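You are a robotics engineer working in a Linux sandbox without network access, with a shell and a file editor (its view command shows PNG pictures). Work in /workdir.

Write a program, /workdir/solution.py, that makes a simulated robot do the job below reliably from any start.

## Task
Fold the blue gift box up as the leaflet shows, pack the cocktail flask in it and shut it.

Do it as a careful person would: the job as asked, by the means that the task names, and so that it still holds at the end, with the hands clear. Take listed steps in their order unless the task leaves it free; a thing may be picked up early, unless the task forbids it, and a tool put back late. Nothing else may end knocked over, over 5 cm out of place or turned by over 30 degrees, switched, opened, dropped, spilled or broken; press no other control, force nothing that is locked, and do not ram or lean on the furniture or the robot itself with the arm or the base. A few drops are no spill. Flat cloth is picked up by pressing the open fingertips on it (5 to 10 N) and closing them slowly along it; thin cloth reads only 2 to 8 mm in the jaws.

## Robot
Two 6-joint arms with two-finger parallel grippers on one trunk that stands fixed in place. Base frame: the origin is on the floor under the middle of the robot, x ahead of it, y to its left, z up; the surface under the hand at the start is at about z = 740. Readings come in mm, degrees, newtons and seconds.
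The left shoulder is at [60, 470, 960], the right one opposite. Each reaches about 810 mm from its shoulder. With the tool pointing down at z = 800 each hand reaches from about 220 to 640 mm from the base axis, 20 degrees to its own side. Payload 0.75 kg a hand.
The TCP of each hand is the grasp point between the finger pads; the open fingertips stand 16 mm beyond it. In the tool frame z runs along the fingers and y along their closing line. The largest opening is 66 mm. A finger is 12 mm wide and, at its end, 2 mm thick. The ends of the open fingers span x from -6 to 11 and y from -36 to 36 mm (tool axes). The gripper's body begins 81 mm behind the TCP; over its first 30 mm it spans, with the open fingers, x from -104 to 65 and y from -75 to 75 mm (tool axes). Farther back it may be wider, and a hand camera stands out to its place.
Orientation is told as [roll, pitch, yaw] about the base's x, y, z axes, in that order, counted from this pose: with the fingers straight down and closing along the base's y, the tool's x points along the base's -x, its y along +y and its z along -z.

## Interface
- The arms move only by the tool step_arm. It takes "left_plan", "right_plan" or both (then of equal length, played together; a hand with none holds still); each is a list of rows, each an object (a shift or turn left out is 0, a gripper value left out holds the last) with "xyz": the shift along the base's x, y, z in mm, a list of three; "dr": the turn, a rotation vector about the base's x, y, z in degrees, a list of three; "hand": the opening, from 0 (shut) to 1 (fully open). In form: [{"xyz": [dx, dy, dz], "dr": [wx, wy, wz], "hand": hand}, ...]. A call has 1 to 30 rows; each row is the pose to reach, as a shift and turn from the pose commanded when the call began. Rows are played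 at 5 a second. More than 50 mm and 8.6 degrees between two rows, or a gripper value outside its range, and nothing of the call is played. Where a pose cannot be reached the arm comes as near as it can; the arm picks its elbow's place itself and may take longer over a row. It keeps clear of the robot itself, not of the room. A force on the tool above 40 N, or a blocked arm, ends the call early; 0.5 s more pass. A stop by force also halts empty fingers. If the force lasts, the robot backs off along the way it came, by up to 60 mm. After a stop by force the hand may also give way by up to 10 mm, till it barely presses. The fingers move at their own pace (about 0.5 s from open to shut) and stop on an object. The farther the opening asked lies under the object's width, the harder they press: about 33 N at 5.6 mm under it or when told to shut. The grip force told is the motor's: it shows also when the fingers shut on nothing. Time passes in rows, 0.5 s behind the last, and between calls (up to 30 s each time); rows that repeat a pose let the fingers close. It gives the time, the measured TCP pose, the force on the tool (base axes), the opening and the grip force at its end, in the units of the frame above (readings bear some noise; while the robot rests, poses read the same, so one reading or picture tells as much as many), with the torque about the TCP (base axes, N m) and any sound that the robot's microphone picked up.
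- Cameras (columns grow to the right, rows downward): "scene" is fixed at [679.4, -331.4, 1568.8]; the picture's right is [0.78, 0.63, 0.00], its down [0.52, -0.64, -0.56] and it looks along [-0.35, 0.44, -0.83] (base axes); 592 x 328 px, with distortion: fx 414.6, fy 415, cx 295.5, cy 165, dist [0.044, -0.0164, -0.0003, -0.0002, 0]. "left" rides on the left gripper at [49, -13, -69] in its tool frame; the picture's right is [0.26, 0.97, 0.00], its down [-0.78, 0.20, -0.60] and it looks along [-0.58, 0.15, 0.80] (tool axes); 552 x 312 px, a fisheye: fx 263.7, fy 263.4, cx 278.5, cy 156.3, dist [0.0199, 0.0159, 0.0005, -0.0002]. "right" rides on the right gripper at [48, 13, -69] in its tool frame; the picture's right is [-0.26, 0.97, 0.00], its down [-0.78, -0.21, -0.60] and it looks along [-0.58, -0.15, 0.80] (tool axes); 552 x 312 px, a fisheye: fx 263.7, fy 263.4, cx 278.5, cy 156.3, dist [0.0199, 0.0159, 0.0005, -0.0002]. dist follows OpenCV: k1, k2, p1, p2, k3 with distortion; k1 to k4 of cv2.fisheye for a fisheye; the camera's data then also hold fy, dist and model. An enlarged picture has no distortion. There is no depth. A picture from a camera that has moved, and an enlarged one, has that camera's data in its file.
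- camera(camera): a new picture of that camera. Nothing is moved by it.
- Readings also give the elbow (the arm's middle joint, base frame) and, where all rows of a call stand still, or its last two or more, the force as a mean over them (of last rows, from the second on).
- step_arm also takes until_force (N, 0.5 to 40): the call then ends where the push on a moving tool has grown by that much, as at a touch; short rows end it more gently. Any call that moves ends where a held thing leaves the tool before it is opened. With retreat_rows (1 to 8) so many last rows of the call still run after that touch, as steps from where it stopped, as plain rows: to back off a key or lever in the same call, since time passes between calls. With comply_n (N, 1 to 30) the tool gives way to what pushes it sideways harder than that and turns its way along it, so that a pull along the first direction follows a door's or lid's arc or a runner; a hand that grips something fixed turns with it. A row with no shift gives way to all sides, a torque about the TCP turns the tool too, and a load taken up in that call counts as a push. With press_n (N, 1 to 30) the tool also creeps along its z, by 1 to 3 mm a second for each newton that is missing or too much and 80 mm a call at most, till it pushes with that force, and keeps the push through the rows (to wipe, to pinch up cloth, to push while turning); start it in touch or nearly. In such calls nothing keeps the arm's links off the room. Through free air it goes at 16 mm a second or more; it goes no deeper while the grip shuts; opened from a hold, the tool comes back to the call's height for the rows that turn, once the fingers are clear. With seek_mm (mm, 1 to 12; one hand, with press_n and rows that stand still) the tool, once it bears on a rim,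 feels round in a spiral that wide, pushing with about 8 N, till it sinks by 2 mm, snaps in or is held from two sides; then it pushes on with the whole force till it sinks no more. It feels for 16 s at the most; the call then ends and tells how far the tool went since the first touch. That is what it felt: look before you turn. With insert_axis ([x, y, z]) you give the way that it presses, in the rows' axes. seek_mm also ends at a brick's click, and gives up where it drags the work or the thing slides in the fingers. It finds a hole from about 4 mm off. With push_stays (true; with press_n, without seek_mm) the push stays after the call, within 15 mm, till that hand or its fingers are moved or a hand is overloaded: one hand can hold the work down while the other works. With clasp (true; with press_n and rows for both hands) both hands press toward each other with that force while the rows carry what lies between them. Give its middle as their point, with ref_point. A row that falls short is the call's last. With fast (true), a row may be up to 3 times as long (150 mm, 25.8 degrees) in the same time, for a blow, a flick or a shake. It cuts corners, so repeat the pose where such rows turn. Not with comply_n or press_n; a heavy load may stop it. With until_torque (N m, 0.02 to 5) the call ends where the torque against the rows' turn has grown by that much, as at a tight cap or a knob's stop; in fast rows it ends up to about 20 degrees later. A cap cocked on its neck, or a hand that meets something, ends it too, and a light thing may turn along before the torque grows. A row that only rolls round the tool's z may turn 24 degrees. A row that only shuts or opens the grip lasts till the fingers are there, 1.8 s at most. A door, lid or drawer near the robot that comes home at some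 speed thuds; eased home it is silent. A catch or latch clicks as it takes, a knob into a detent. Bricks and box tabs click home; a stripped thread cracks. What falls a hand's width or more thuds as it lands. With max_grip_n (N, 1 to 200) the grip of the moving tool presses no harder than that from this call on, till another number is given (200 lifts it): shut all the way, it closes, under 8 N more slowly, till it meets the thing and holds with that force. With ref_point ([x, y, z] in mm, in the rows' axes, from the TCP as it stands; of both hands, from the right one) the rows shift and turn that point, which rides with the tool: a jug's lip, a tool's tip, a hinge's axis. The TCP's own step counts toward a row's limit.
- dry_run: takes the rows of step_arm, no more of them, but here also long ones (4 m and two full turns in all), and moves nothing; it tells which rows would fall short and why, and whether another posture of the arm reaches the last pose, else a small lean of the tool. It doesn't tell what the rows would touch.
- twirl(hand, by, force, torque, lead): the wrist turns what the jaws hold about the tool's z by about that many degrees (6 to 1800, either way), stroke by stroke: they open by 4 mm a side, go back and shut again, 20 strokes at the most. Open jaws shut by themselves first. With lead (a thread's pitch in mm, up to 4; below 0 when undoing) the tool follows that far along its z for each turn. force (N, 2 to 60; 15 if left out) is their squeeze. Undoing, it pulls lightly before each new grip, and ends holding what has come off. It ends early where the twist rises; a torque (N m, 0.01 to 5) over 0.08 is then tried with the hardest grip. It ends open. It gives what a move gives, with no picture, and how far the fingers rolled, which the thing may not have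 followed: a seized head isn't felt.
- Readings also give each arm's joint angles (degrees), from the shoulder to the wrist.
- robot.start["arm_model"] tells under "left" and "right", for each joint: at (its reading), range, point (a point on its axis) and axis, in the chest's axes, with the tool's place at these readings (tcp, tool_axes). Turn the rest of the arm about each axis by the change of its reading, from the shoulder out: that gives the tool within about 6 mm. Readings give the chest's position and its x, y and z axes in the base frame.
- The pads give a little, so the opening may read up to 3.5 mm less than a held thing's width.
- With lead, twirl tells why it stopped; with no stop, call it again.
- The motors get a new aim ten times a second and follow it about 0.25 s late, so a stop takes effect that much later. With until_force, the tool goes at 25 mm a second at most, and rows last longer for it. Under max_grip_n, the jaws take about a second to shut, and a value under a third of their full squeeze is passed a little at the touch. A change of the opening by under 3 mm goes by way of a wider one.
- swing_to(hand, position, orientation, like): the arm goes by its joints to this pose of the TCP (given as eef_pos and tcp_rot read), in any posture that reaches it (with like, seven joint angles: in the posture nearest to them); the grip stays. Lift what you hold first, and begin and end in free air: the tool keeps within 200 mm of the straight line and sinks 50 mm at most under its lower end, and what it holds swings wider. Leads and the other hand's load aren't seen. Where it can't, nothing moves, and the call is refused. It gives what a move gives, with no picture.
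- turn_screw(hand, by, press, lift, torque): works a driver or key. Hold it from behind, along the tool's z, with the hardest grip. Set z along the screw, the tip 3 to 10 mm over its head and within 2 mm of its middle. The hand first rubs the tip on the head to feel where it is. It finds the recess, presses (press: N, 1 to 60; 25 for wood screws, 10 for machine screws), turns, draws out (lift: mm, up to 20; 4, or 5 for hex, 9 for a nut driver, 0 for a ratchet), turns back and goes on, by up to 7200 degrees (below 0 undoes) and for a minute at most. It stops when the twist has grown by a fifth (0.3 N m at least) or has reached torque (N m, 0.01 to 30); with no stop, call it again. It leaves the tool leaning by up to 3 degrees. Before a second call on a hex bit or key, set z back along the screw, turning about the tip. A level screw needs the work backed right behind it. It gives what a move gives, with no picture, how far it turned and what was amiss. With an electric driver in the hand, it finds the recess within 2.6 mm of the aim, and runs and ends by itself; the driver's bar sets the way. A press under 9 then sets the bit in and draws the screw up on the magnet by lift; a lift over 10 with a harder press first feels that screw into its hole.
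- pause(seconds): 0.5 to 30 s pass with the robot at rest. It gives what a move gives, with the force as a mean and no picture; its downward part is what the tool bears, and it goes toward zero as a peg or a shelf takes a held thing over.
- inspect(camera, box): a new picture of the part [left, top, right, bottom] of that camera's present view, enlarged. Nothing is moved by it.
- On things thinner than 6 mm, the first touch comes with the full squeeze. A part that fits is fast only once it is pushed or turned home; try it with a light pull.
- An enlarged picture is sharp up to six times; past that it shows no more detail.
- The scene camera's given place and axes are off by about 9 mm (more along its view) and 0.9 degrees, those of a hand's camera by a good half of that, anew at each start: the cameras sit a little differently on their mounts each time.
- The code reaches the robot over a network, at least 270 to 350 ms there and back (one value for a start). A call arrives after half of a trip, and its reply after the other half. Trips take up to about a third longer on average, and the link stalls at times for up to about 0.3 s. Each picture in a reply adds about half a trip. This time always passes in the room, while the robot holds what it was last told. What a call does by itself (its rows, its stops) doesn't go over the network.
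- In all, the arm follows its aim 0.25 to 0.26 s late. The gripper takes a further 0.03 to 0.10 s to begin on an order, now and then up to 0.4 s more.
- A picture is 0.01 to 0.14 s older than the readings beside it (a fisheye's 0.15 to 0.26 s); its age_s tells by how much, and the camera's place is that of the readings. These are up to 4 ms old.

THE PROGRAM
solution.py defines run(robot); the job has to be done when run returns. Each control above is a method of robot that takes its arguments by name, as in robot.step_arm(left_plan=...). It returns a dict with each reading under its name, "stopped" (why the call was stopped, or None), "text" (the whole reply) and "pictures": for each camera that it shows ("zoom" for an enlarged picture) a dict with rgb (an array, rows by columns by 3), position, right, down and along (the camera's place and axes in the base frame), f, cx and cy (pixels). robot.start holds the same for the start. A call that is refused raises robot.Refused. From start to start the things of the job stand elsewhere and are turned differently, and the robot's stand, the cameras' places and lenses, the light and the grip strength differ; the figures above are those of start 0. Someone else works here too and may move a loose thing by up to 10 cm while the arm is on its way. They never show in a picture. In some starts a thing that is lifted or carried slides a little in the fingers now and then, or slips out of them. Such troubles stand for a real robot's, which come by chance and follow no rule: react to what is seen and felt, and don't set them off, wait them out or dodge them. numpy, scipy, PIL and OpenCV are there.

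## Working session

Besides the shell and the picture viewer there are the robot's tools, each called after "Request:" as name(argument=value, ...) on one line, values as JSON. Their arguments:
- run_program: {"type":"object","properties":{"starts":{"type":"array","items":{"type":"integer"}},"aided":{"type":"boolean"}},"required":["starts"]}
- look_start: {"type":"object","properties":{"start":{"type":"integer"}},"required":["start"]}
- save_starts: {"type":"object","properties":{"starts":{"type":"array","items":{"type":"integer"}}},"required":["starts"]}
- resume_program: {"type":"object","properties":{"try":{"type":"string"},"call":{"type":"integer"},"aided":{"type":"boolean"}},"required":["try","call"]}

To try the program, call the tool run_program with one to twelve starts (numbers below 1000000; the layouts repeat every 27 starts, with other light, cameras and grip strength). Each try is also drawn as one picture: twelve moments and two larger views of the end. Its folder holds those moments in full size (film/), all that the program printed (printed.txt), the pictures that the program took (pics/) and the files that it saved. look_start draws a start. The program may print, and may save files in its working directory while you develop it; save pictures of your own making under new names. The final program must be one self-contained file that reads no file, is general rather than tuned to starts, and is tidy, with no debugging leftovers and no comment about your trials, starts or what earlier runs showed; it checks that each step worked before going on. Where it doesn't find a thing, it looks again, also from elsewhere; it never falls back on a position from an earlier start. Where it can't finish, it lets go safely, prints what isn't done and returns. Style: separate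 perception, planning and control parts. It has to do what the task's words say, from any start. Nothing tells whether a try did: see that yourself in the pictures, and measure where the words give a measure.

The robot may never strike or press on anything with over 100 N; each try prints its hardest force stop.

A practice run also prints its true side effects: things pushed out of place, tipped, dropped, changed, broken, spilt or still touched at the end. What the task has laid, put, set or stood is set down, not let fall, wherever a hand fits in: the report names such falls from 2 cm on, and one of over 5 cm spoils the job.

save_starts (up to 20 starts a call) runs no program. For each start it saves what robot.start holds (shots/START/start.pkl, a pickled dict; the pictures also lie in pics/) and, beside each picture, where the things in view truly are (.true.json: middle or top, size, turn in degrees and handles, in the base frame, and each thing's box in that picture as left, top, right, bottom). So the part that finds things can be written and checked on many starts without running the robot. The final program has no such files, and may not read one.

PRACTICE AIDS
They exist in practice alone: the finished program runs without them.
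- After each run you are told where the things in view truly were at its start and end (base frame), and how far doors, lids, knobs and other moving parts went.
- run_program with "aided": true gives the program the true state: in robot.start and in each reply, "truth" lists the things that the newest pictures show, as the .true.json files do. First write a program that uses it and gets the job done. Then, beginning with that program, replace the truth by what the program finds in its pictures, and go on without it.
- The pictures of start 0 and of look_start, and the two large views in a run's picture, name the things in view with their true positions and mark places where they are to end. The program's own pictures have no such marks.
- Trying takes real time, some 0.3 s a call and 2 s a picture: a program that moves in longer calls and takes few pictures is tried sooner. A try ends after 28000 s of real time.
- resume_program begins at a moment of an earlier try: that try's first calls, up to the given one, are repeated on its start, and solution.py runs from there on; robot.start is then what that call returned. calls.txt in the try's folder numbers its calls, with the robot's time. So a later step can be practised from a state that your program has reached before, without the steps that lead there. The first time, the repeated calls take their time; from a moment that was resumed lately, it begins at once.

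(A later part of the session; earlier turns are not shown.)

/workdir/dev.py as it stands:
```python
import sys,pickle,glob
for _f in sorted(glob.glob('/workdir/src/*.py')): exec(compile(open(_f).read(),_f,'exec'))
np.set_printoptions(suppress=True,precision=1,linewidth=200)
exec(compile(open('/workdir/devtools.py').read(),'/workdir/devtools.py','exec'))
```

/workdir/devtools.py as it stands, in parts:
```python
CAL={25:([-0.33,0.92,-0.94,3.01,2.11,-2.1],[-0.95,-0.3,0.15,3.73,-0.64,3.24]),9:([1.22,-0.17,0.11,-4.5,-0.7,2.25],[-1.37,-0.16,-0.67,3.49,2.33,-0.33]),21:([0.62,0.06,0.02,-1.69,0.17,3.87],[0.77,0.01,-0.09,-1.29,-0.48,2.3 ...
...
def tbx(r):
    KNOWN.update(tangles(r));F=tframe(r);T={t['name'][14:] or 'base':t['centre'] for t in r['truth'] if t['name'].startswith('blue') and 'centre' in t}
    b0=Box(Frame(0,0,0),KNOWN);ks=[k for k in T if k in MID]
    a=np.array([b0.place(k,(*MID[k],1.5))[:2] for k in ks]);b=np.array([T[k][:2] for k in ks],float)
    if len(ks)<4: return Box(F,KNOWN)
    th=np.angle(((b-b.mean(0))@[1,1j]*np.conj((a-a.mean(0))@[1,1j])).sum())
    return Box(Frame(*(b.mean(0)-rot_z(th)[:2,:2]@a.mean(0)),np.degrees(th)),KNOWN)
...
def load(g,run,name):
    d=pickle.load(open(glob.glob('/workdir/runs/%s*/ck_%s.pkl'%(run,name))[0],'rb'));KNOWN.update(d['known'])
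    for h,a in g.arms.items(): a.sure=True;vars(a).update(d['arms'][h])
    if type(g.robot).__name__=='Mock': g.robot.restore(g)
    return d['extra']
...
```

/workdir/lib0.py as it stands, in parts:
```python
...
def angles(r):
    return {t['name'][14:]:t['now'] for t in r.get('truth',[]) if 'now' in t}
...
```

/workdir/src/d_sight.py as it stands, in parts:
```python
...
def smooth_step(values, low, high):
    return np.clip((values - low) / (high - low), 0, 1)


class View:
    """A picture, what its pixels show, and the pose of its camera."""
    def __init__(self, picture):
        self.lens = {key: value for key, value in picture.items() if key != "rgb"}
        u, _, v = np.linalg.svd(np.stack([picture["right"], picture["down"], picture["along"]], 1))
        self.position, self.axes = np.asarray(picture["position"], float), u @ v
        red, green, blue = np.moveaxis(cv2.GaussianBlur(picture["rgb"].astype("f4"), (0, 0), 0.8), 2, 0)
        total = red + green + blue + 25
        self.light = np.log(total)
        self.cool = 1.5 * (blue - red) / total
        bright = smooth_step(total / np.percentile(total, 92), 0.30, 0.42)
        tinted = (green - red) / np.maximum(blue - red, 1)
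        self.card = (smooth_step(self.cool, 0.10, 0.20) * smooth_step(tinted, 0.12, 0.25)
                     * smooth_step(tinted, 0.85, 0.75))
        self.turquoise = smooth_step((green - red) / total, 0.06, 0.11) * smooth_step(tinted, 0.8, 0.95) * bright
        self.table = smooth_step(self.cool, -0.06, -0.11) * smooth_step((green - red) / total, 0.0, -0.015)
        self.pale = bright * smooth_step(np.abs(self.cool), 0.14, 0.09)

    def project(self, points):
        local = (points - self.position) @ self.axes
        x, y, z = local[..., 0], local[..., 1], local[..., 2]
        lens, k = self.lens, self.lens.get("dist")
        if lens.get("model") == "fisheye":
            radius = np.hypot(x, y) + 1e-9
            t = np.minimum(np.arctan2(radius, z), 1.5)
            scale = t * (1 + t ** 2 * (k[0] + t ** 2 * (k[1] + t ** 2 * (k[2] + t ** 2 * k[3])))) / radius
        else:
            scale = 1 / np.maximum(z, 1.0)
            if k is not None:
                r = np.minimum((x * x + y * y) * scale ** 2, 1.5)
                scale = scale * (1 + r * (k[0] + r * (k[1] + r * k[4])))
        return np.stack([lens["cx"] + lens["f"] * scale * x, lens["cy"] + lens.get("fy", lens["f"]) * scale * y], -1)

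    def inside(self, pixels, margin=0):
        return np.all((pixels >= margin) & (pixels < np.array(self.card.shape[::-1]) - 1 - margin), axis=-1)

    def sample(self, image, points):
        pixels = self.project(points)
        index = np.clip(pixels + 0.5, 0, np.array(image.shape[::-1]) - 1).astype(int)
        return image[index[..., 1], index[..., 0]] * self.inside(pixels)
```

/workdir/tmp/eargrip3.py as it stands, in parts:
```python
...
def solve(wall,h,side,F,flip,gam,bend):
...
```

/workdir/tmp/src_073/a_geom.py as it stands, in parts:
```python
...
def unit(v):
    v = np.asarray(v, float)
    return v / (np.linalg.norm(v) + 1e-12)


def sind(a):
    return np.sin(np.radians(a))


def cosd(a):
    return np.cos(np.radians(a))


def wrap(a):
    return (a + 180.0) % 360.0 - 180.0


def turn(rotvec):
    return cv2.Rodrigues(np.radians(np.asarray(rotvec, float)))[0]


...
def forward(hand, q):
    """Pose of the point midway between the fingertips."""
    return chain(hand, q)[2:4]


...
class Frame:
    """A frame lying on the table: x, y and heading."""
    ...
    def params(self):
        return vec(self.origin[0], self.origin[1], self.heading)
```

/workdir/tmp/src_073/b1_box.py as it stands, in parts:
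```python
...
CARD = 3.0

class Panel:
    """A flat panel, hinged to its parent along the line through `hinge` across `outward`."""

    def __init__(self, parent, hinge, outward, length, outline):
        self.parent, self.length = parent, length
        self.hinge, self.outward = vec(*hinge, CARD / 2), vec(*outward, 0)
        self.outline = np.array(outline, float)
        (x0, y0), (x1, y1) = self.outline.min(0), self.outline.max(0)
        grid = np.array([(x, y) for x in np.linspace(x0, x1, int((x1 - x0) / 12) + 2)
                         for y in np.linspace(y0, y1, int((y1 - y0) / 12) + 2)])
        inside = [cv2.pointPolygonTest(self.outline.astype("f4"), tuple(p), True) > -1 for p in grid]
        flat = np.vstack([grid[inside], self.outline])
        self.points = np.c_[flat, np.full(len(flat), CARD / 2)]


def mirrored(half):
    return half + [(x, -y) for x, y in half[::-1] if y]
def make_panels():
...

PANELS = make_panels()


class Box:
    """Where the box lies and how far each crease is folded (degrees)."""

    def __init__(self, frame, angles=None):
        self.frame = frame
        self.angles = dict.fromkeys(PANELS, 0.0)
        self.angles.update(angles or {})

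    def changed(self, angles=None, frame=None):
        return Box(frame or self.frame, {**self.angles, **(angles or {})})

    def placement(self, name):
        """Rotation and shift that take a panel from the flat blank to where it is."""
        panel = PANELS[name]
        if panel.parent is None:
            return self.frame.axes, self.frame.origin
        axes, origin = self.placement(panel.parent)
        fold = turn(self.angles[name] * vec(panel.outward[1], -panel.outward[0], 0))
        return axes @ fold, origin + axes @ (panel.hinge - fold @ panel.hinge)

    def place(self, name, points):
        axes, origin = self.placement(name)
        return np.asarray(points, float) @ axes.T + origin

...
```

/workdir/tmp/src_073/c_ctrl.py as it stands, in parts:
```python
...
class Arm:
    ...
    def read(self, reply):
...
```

View /workdir/tmp/a.png

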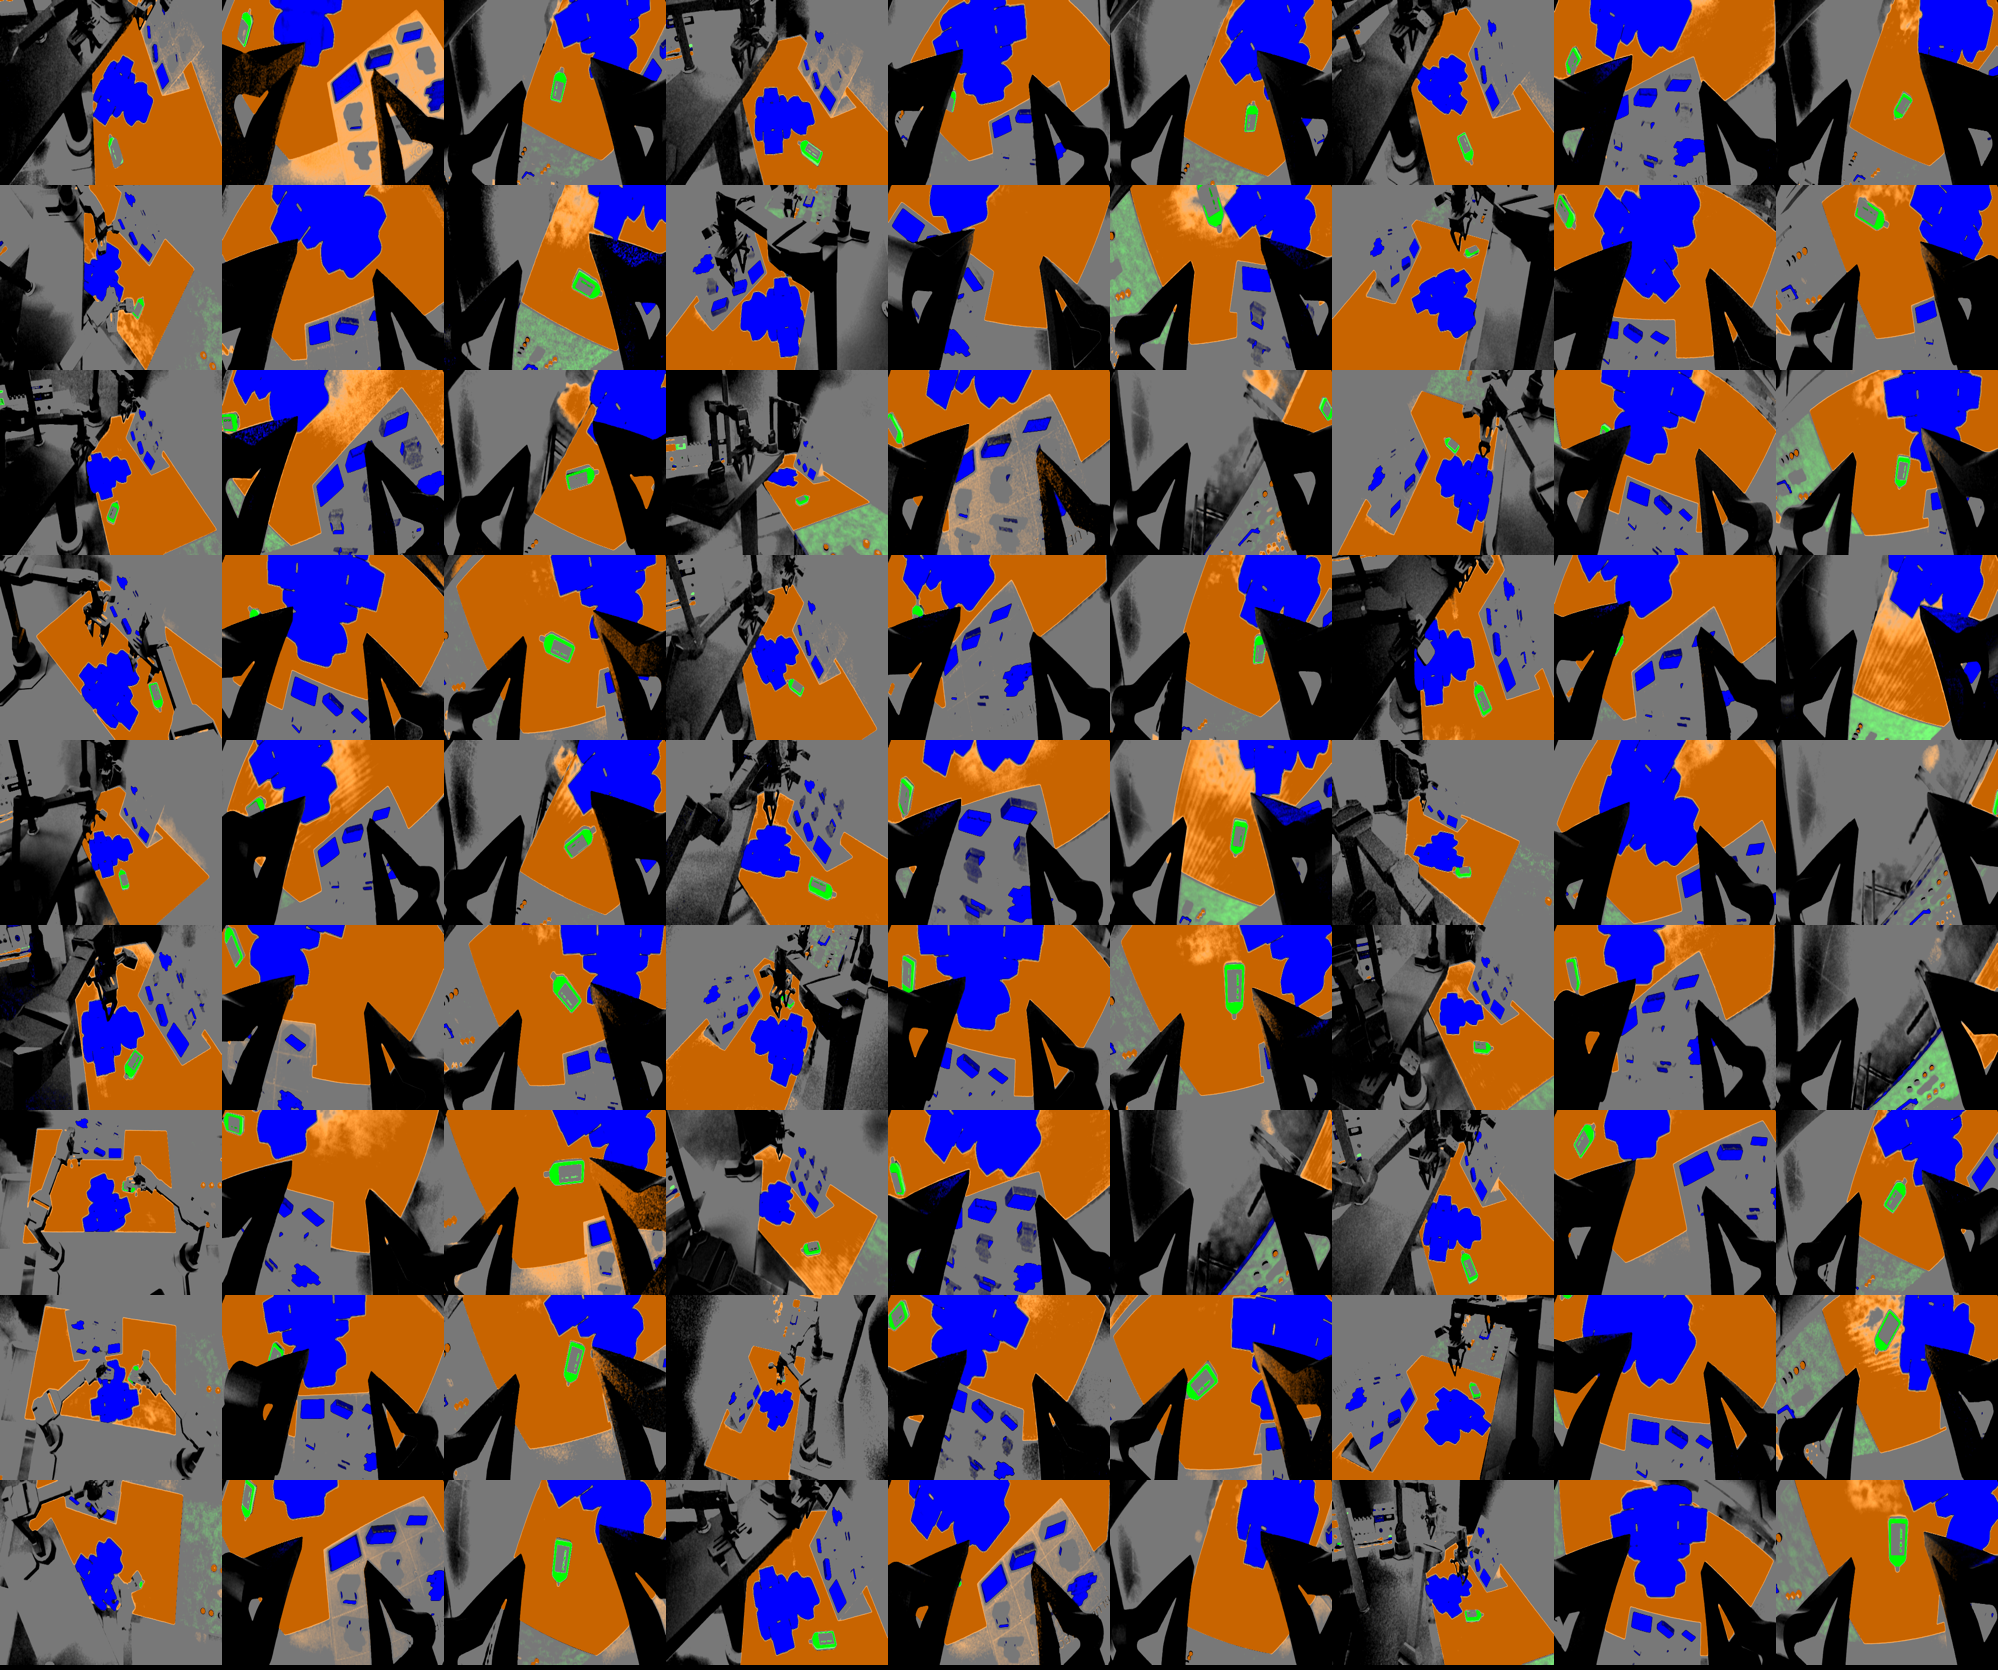

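```bash
cd /workdir; python - <<'E'
s=open('src/b1_box.py').read()
s=s.replace('''        self.points = np.c_[flat, np.full(len(flat), CARD / 2)]
''','''        self.points = np.c_[flat, np.full(len(flat), CARD / 2)]
        self.ring = rim_of(self.outline, 40.0, corners=True)[0]
        self.rim, self.normals = rim_of(self.outline, 5.0)
''')
s=s.replace('''class Panel:''','''def rim_of(outline, step, corners=False):
    """Points along an outline in the card's middle plane, and the outward direction at each."""
    sense = np.sign(cv2.contourArea(outline.astype("f4"), oriented=True))
    points, normals = [], []
    for a, b in zip(outline, np.roll(outline, -1, 0)):
        count = int(np.linalg.norm(b - a) / step) + corners
        for f in (np.arange(count) + 0.5 * (not corners)) / max(count, 1):
            points.append(vec(*(a + f * (b - a)), CARD / 2))
            normals.append(sense * unit(vec(b[1] - a[1], a[0] - b[0], 0)))
    return np.array(points), np.array(normals)


class Panel:''')
s=s.replace('''PANELS = make_panels()
''','''PANELS = make_panels()


def make_panel_map():
    """For each square millimetre of the flat blank, the number of the panel there (from 1)."""
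    image = np.zeros((2 * MAP_MIDDLE, 2 * MAP_MIDDLE), np.uint8)
    for number, panel in enumerate(PANELS.values(), 1):
        cv2.fillPoly(image, [np.round(panel.outline + MAP_MIDDLE).astype(np.int32)], number)
    return image


MAP_MIDDLE = 256
PANEL_MAP = make_panel_map()
''')
s=s.replace('''        self.angles.update(angles or {})
''','''        self.angles.update(angles or {})
        self.placements = {"base": (frame.axes, frame.origin)}
''')
s=s.replace('''        panel = PANELS[name]
        if panel.parent is None:
            return self.frame.axes, self.frame.origin
        axes, origin = self.placement(panel.parent)
        fold = turn(self.angles[name] * vec(panel.outward[1], -panel.outward[0], 0))
        return axes @ fold, origin + axes @ (panel.hinge - fold @ panel.hinge)
''','''        if name not in self.placements:
            panel = PANELS[name]
            axes, origin = self.placement(panel.parent)
            fold = turn(self.angles[name] * vec(panel.outward[1], -panel.outward[0], 0))
            self.placements[name] = axes @ fold, origin + axes @ (panel.hinge - fold @ panel.hinge)
        return self.placements[name]
''')
s=s.rstrip()+'''

    def first_hit(self, eye, targets):
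        """Where the rays from the eye first meet the card, in parts of the way to their targets."""
        nearest = np.full(len(targets), np.inf)
        for number, name in enumerate(PANELS, 1):
            axes, origin = self.placement(name)
            start, rays = (eye - origin) @ axes, (targets - eye) @ axes
            part = (CARD / 2 - start[2]) / np.where(np.abs(rays[:, 2]) < 1e-6, 1e-6, rays[:, 2])
            x, y = np.clip(start[:2] + part[:, None] * rays[:, :2] + MAP_MIDDLE + 0.5, 0, 2 * MAP_MIDDLE - 1).astype(int).T
            nearest = np.where((PANEL_MAP[y, x] == number) & (part > 0), np.minimum(nearest, part), nearest)
        return nearest


'''
open('src/b1_box.py','w').write(s)
s=open('src/d_sight.py').read()
s=s.replace('''        self.turquoise = smooth_step((green - red) / total, 0.06, 0.11) * smooth_step(tinted, 0.8, 0.95) * bright
        self.table = smooth_step(self.cool, -0.06, -0.11) * smooth_step((green - red) / total, 0.0, -0.015)
        self.pale = bright * smooth_step(np.abs(self.cool), 0.14, 0.09)
''','''        self.turquoise = smooth_step((green - red) / total, 0.10, 0.15) * smooth_step(tinted, 0.8, 0.95) * bright
        wood = np.median(np.r_[self.cool[(self.cool < -0.1) & (bright > 0.5)], -0.2])
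        self.table = smooth_step(self.cool, 0.4 * wood, 0.6 * wood) * smooth_step(total / np.percentile(total, 92), 0.22, 0.3)
        self.pale = bright * smooth_step(self.cool, 0.12, 0.07) * (1 - self.table)
        self.evidence = self.card - self.table
        self.coarse = cv2.resize(self.evidence, None, fx=0.5, fy=0.5, interpolation=cv2.INTER_AREA)
''')
s=s.replace('''    def project(self, points):
        local = (points - self.position) @ self.axes
''','''    def project(self, points, pose=None):
        position, axes = pose or (self.position, self.axes)
        local = (points - position) @ axes
''')
s+='''
    def overlap(self, box):
        """Square millimetres of card, less those of table, that the box's outline covers."""
        mask = np.zeros(self.coarse.shape, np.uint8)
        for name, panel in PANELS.items():
            ring = np.clip(self.project(box.place(name, panel.ring)), -2000, 2000)
            cv2.fillPoly(mask, [np.round(4 * ring - 2).astype(np.int32)], 1, shift=3)
        pixel = 2 * np.linalg.norm(box.frame.origin - self.position) / self.lens["f"]
        return float(cv2.sumElems(mask * self.coarse)[0]) * pixel ** 2


def search_frames(parts, middle, spread, count=8000):
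    """The frame, within `spread` of `middle`, in which points show what they should, and its score.

    Each part is (view, image, points): the image tells how well each pixel suits these points."""
    def score(poses):
        c, s = cosd(poses[:, 2:]), sind(poses[:, 2:])
        total = np.zeros(len(poses))
        for view, image, points in parts:
            x, y, z = points.T
            world = np.stack([poses[:, :1] + c * x - s * y, poses[:, 1:2] + s * x + c * y, 0 * c + TABLE_Z + z], -1)
            total += view.sample(image, world.astype("f4")).mean(1)
        return total

    rng = np.random.default_rng(0)
    poses = middle + spread * rng.uniform(-1, 1, (count, 3))
    for keep, size in ((100, 20), (60, 12), (30, 7), (15, 4), (10, 2), (10, 1)):
        best = poses[np.argsort(-score(poses))[:keep]]
        poses = np.vstack([best, np.repeat(best, 900 // keep, 0) + size * vec(1, 1, 0.6) * rng.normal(size=(900 // keep * keep, 3))])
    scores = score(poses)
    order = np.argsort(-scores)[:20]
    mean = poses[order[0]] + np.median(wrap(poses[order] - poses[order[0]]), 0)
    return Frame(mean[0], mean[1], wrap(mean[2])), float(scores[order[0]])


def search_box(views, box, spread):
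    points = box.changed(frame=Frame(0, 0, 0)).points() - TABLE_Z * UP
    parts = [(view, view.evidence, points[::5]) for view in views]
    return box.changed(frame=search_frames(parts, box.frame.params(), vec(*spread))[0])


class Edges:
    """Points on the rims of the box's panels, matched with the edges that a view shows near them."""

    NAMES = np.concatenate([[name] * len(panel.rim) for name, panel in PANELS.items()])
    FLAT = np.vstack([panel.rim for panel in PANELS.values()])
    OUT = np.vstack([panel.normals for panel in PANELS.values()])

    def __init__(self, view, box, radius, inner=False):
        placements = [box.placement(name) for name in PANELS]
        self.panel = np.concatenate([[i] * len(panel.rim) for i, panel in enumerate(PANELS.values())])
        axes = np.array([p[0] for p in placements])[self.panel]
        self.view, self.flat = view, self.FLAT
        rays = self.points(box) - view.position
        far = np.linalg.norm(rays, axis=1)
        out, up = np.einsum("nij,nj->ni", axes, self.OUT), axes[:, :, 2]
        across = np.cross(rays, np.cross(up, out))
        across *= (np.sign((across * out).sum(1)) / (np.linalg.norm(across, axis=1) + 1e-9))[:, None]
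        self.flat = self.FLAT + np.sign((across * up).sum(1))[:, None] * UP * CARD / 2
        points, scale = self.points(box), far / view.lens["f"]
        pixels = view.project(points)
        along = view.project(points + np.cross(up, out)) - pixels
        normal = along[:, ::-1] * (1, -1) / (np.linalg.norm(along, axis=1)[:, None] + 1e-9)
        normal *= np.sign(((view.project(points + across) - pixels) * normal).sum(1))[:, None]
        behind = box.first_hit(view.position, points + across * np.maximum(3 * scale, 2.5)[:, None])
        seen = view.inside(pixels, 4) & (np.linalg.norm(along, axis=1) * scale > 0.25)
        outline = seen & np.isinf(behind)
        shift, found = np.zeros(len(points)), np.zeros(len(points), bool)
        reach = float(np.clip(radius / np.median(scale), 2, 45))
        shift[outline], found[outline], self.agreeing, self.known = self.outline_shifts(pixels[outline], normal[outline], reach)
        self.weight = np.where(outline, 1.0, 0.5)[found]
        self.outline = outline[found]
        self.panel, self.flat, self.normal, self.scale = self.panel[found], self.flat[found], normal[found], scale[found]
        self.pixels = (pixels + shift[:, None] * normal)[found]

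    def profiles(self, image, pixels, normal, steps):
        at = pixels[:, None] + steps[:, None] * normal[:, None]
        return map_coordinates(image, [at[..., 1], at[..., 0]], order=1, cval=0.0)

    def outline_shifts(self, pixels, normal, reach):
        """How far outward the card gives way to something lighter, in pixels."""
        view, steps = self.view, np.arange(-reach - 3.5, reach + 3.6, 0.5)
        card, clear, cool = (self.profiles(image, pixels, normal, steps)
                             for image in (view.card, view.table + view.pale, view.cool))
        fits = (card[:, :-14] > 0.5) & (clear[:, 14:] > 0.5)
        drop = (cool[:, 5:-9] - cool[:, 9:-5]) * fits * np.exp(-0.5 * (steps[7:-7] / reach) ** 2)
        best, rows = drop.argmax(1), np.arange(len(pixels))
        window = cool[rows[:, None], best[:, None] + np.arange(15)]
        share = np.clip((window - window[:, -1:]) / (window[:, :1] - window[:, -1:] + 1e-6), 0, 1)
        shift, found = steps[best] + 0.5 * (share.sum(1) - 0.5), drop[rows, best] > 0.03
        inner, outer = self.profiles(view.evidence, pixels, normal, vec(-5, 5)).T
        wrong = (inner < -0.5) | (outer > 0.5)
        right = (inner > 0.5) & (outer < -0.5)
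        return shift, found, int(right.sum()), int((right | wrong).sum())

    def points(self, box):
        axes, origins = (np.array(part)[self.panel] for part in zip(*map(box.placement, PANELS)))
        return np.einsum("nij,nj->ni", axes, self.flat) + origins

    def misses(self, box, pose=None):
        """Millimetres between each rim point and its edge."""
        return ((self.view.project(self.points(box), pose) - self.pixels) * self.normal).sum(1) * self.scale


def fit_edges(views, model, doubts, radii, start=None):
    """Fit the numbers of model(numbers) -> (box, camera poses) to the edges; they are about 0, give or take `doubts`."""
    numbers, steps = np.zeros(len(doubts)) if start is None else start.copy(), np.diag(np.minimum(doubts, 1.0) * 0.05)
    for radius in radii:
        box, poses = model(numbers)
        for view, pose in zip(views, poses):
            view.position, view.axes = pose
        edges = [Edges(view, box, radius) for view in views]

        def misses(values):
            state, cameras = model(values)
            return np.concatenate([e.misses(state, pose) for e, pose in zip(edges, cameras)])

        now = misses(numbers)
        slopes = np.stack([(misses(numbers + step) - now) / step.sum() for step in steps], 1)
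        trust, change = np.concatenate([e.weight for e in edges]) / (1.0 + 0.3 * radius) ** 2, np.zeros(len(numbers))
        for width in (1.0, 0.6, 0.4, 0.3, 0.25, 0.25):
            weights = trust / (1 + ((now + slopes @ change) / (width * radius)) ** 2)
            normal = slopes.T @ (weights[:, None] * slopes) + np.diag(doubts ** -2.0)
            change = -np.linalg.solve(normal, slopes.T @ (weights * now) + numbers / doubts ** 2)
        numbers = numbers + change
    return numbers, np.sqrt(np.diag(np.linalg.inv(normal))), edges


class Mounts:
    """What the readings leave out: the joints' offsets and how the cameras truly sit."""

    DOUBTS = np.r_[np.tile(np.r_[1.5, 1, 1, 3, 3, 3, 5, 5, 5, 0.5, 0.5, 0.5], 2), 10, 10, 15, 1, 1, 1]

    def __init__(self, numbers=None):
        self.numbers = np.zeros(len(self.DOUBTS)) if numbers is None else numbers

    def offset(self, hand):
        return np.radians(self.numbers[12 * HANDS.index(hand):][:6])

    def pose(self, shot):
        """The true pose of the camera that took a shot."""
        if shot.camera == "scene":
            return shot.position + self.numbers[24:27], turn(self.numbers[27:]) @ shot.axes
        tip, axes = forward(shot.camera, shot.q + self.offset(shot.camera))
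        shift, tilt = self.numbers[12 * HANDS.index(shot.camera) + 6:][:6].reshape(2, 3)
        return tip + axes @ (shot.position + shift), axes @ turn(tilt) @ shot.axes

    def view(self, shot):
        shot.view.position, shot.view.axes = self.pose(shot)
        return shot.view


class Shot:
    """A picture with its camera's given pose: in the base frame for the scene camera, else in the hand's."""

    def __init__(self, camera, picture, arm=None):
        self.camera, self.view = camera, View(picture)
        self.position, self.axes = self.view.position, self.view.axes
        if arm:
            tip, axes = arm.read_pose
            self.q, self.position, self.axes = arm.q.copy(), (self.position - tip) @ axes, axes.T @ self.axes


def calibrate(shots, box):
    """Find the mounts, and the flat blank's place, from shots of it from many sides."""
    def model(numbers):
        mounts = Mounts(numbers[3:])
        return box.changed(frame=Frame(*(box.frame.params() + numbers[:3]))), [mounts.pose(shot) for shot in shots]

    numbers, _, edges = fit_edges([shot.view for shot in shots], model, np.r_[30, 30, 6, Mounts.DOUBTS],
                                  (40, 30, 22, 16, 12, 8, 6, 4, 3, 2))
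    return Mounts(numbers[3:]), model(numbers)[0], edges


'''
open('src/d_sight.py','w').write(s)
E
cat > tmp/v2.py <<'E'
exec(open('dev.py').read())
import time,json
def shot(h,L,pic):
    a=Arm(h);a.read(L);return Shot(h,pic,a)
for st in (25,9,21):
    out,pics,start=pickle.load(open('runs/008_start%d/id.pkl'%st,'rb'))
    S=[shot(h,o[2],p) for h,o,p in pics];sc=Shot('scene',start['pictures']['scene'])
    T=tbx(start);t=time.time()
    b=search_box([sc.view]+[shot(h,start,start['pictures'][h]).view for h in HANDS],Box(Frame(350,100,0)),(200,250,180))
    print(st,T.frame.params(),b.frame.params(),time.time()-t)
    ref=None
    for sub in (S,S[:7]+S[14:21],S[7:14]+S[21:],S[:5]+S[14:19]):
        t=time.time();m,bb,E=calibrate(sub+[sc],b);ref=ref or m
        er=[np.std([np.linalg.norm(forward(h,s.q+m.offset(h))[0]-forward(h,s.q+ref.offset(h))[0]) for s in S if s.camera==h])+np.mean([np.linalg.norm(forward(h,s.q+m.offset(h))[0]-forward(h,s.q+ref.offset(h))[0]) for s in S if s.camera==h]) for h in HANDS]
        print(' ',bb.frame.params()-T.frame.params(),m.numbers[:6],m.numbers[12:18],m.numbers[24:],np.round(er,1),'%.1fs'%(time.time()-t),min(e.agreeing/(e.known+1) for e in E),np.std(np.concatenate([e.misses(bb) for e in E])).round(2))
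    print(CAL[st])
E
python tmp/v2.py
```

```text
25 [365.1  57.8  58.7] [373.9  51.7  51.2] 1.4662072658538818
  [-2.4  5.   0.8] [-0.1  0.5 -0.4  2.9  2.3 -2.2] [-0.5 -0.4 -0.   3.8 -0.7  2.8] [-7.  19.7 -3.   0.2  0.3  1.5] [0. 0.] 3.5s 0.967032967032967 0.59
  [-1.5  5.9  0.6] [-0.   0.4 -0.2  3.   2.2 -2.1] [-0.5 -0.4 -0.   3.8 -0.8  2.9] [-7.2 19.5 -3.   0.2  0.3  1.4] [1.  0.8] 1.9s 0.9781021897810219 0.55
  [-3.9  5.4  0.8] [-0.1  0.3 -0.   2.9  2.2 -2.3] [-0.4 -0.5  0.1  3.8 -0.7  2.8] [-7.9 20.6 -3.1  0.2  0.3  1.6] [1.6 1.5] 1.8s 0.967032967032967 0.59
  [-1.7  4.6  0.6] [-0.1  0.5 -0.4  2.9  2.2 -2.2] [-0.6 -0.5  0.2  3.8 -0.9  2.9] [-7.6 18.1 -3.   0.2  0.3  1.3] [0.6 1.5] 1.4s 0.9781021897810219 0.53
([-0.33, 0.92, -0.94, 3.01, 2.11, -2.1], [-0.95, -0.3, 0.15, 3.73, -0.64, 3.24])
9 [313.7  97.6   3.5] [324.9  88.7   1.8] 1.41389799118042
  [ 4.8 -1.6 -0.4] [ 1.4  0.1 -0.4 -4.4 -0.8  2.4] [-1.8 -0.3 -0.6  3.5  2.3 -0.3] [ 0.3  2.7 -4.3  0.5 -0.   0.2] [0. 0.] 3.6s 0.9230769230769231 0.71
  [ 4.9 -2.8 -0.2] [ 1.3  0.1 -0.4 -4.5 -0.8  2.3] [-1.9 -0.6 -0.4  3.3  2.4 -0.4] [ 1.   1.1 -4.1  0.5 -0.1  0.3] [0.7 1.8] 1.9s 0.9759036144578314 0.73
  [ 3.3 -0.4 -0.3] [ 1.4 -0.2 -0.  -4.3 -0.8  2.3] [-1.6 -0.3 -0.7  3.5  2.3 -0.2] [-0.7  3.4 -4.3  0.5 -0.   0.2] [1.9 1.8] 1.8s 0.9230769230769231 0.72
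  [ 5.  -0.5 -0.3] [ 1.5 -0.1 -0.2 -4.5 -0.7  2.5] [-1.8 -0.6 -0.4  3.3  2.3 -0.3] [ 1.1  3.1 -4.4  0.5 -0.1  0.3] [1.6 1.3] 1.3s 0.9761904761904762 0.7
([1.22, -0.17, 0.11, -4.5, -0.7, 2.25], [-1.37, -0.16, -0.67, 3.49, 2.33, -0.33])
21 [308.7  55.1  16.1] [298.   60.1  16.5] 1.5438756942749023
  [ 2.3 -0.1  0.3] [ 0.9 -0.1 -0.  -1.7  0.2  3.9] [ 0.7  0.2 -0.3 -1.3 -0.5  2. ] [-4.2 -0.6 10.3  0.1 -0.9 -0.1] [0. 0.] 3.6s 0.9792746113989638 0.6
  [3.  0.3 0.4] [ 1.  -0.  -0.  -1.7  0.2  4. ] [ 0.6  0.3 -0.6 -1.3 -0.4  2. ] [-3.9 -0.5 10.   0.1 -0.9 -0.1] [1. 1.] 1.9s 0.9792746113989638 0.62
  [1.8 0.2 0.4] [ 0.8 -0.2  0.1 -1.7  0.1  3.7] [ 0.7  0.2 -0.3 -1.3 -0.5  2. ] [-4.3 -0.6 10.4  0.1 -0.9 -0.1] [0.8 0.4] 1.9s 0.9792746113989638 0.66
  [ 2.8 -0.5  0.3] [ 0.9 -0.2  0.1 -1.7  0.1  3.9] [ 0.6  0.3 -0.5 -1.3 -0.5  1.9] [-4.  -0.7 10.1  0.1 -0.9 -0.1] [0.8 1. ] 1.4s 0.9792746113989638 0.65
([0.62, 0.06, 0.02, -1.69, 0.17, 3.87], [0.77, 0.01, -0.09, -1.29, -0.48, 2.37])
```

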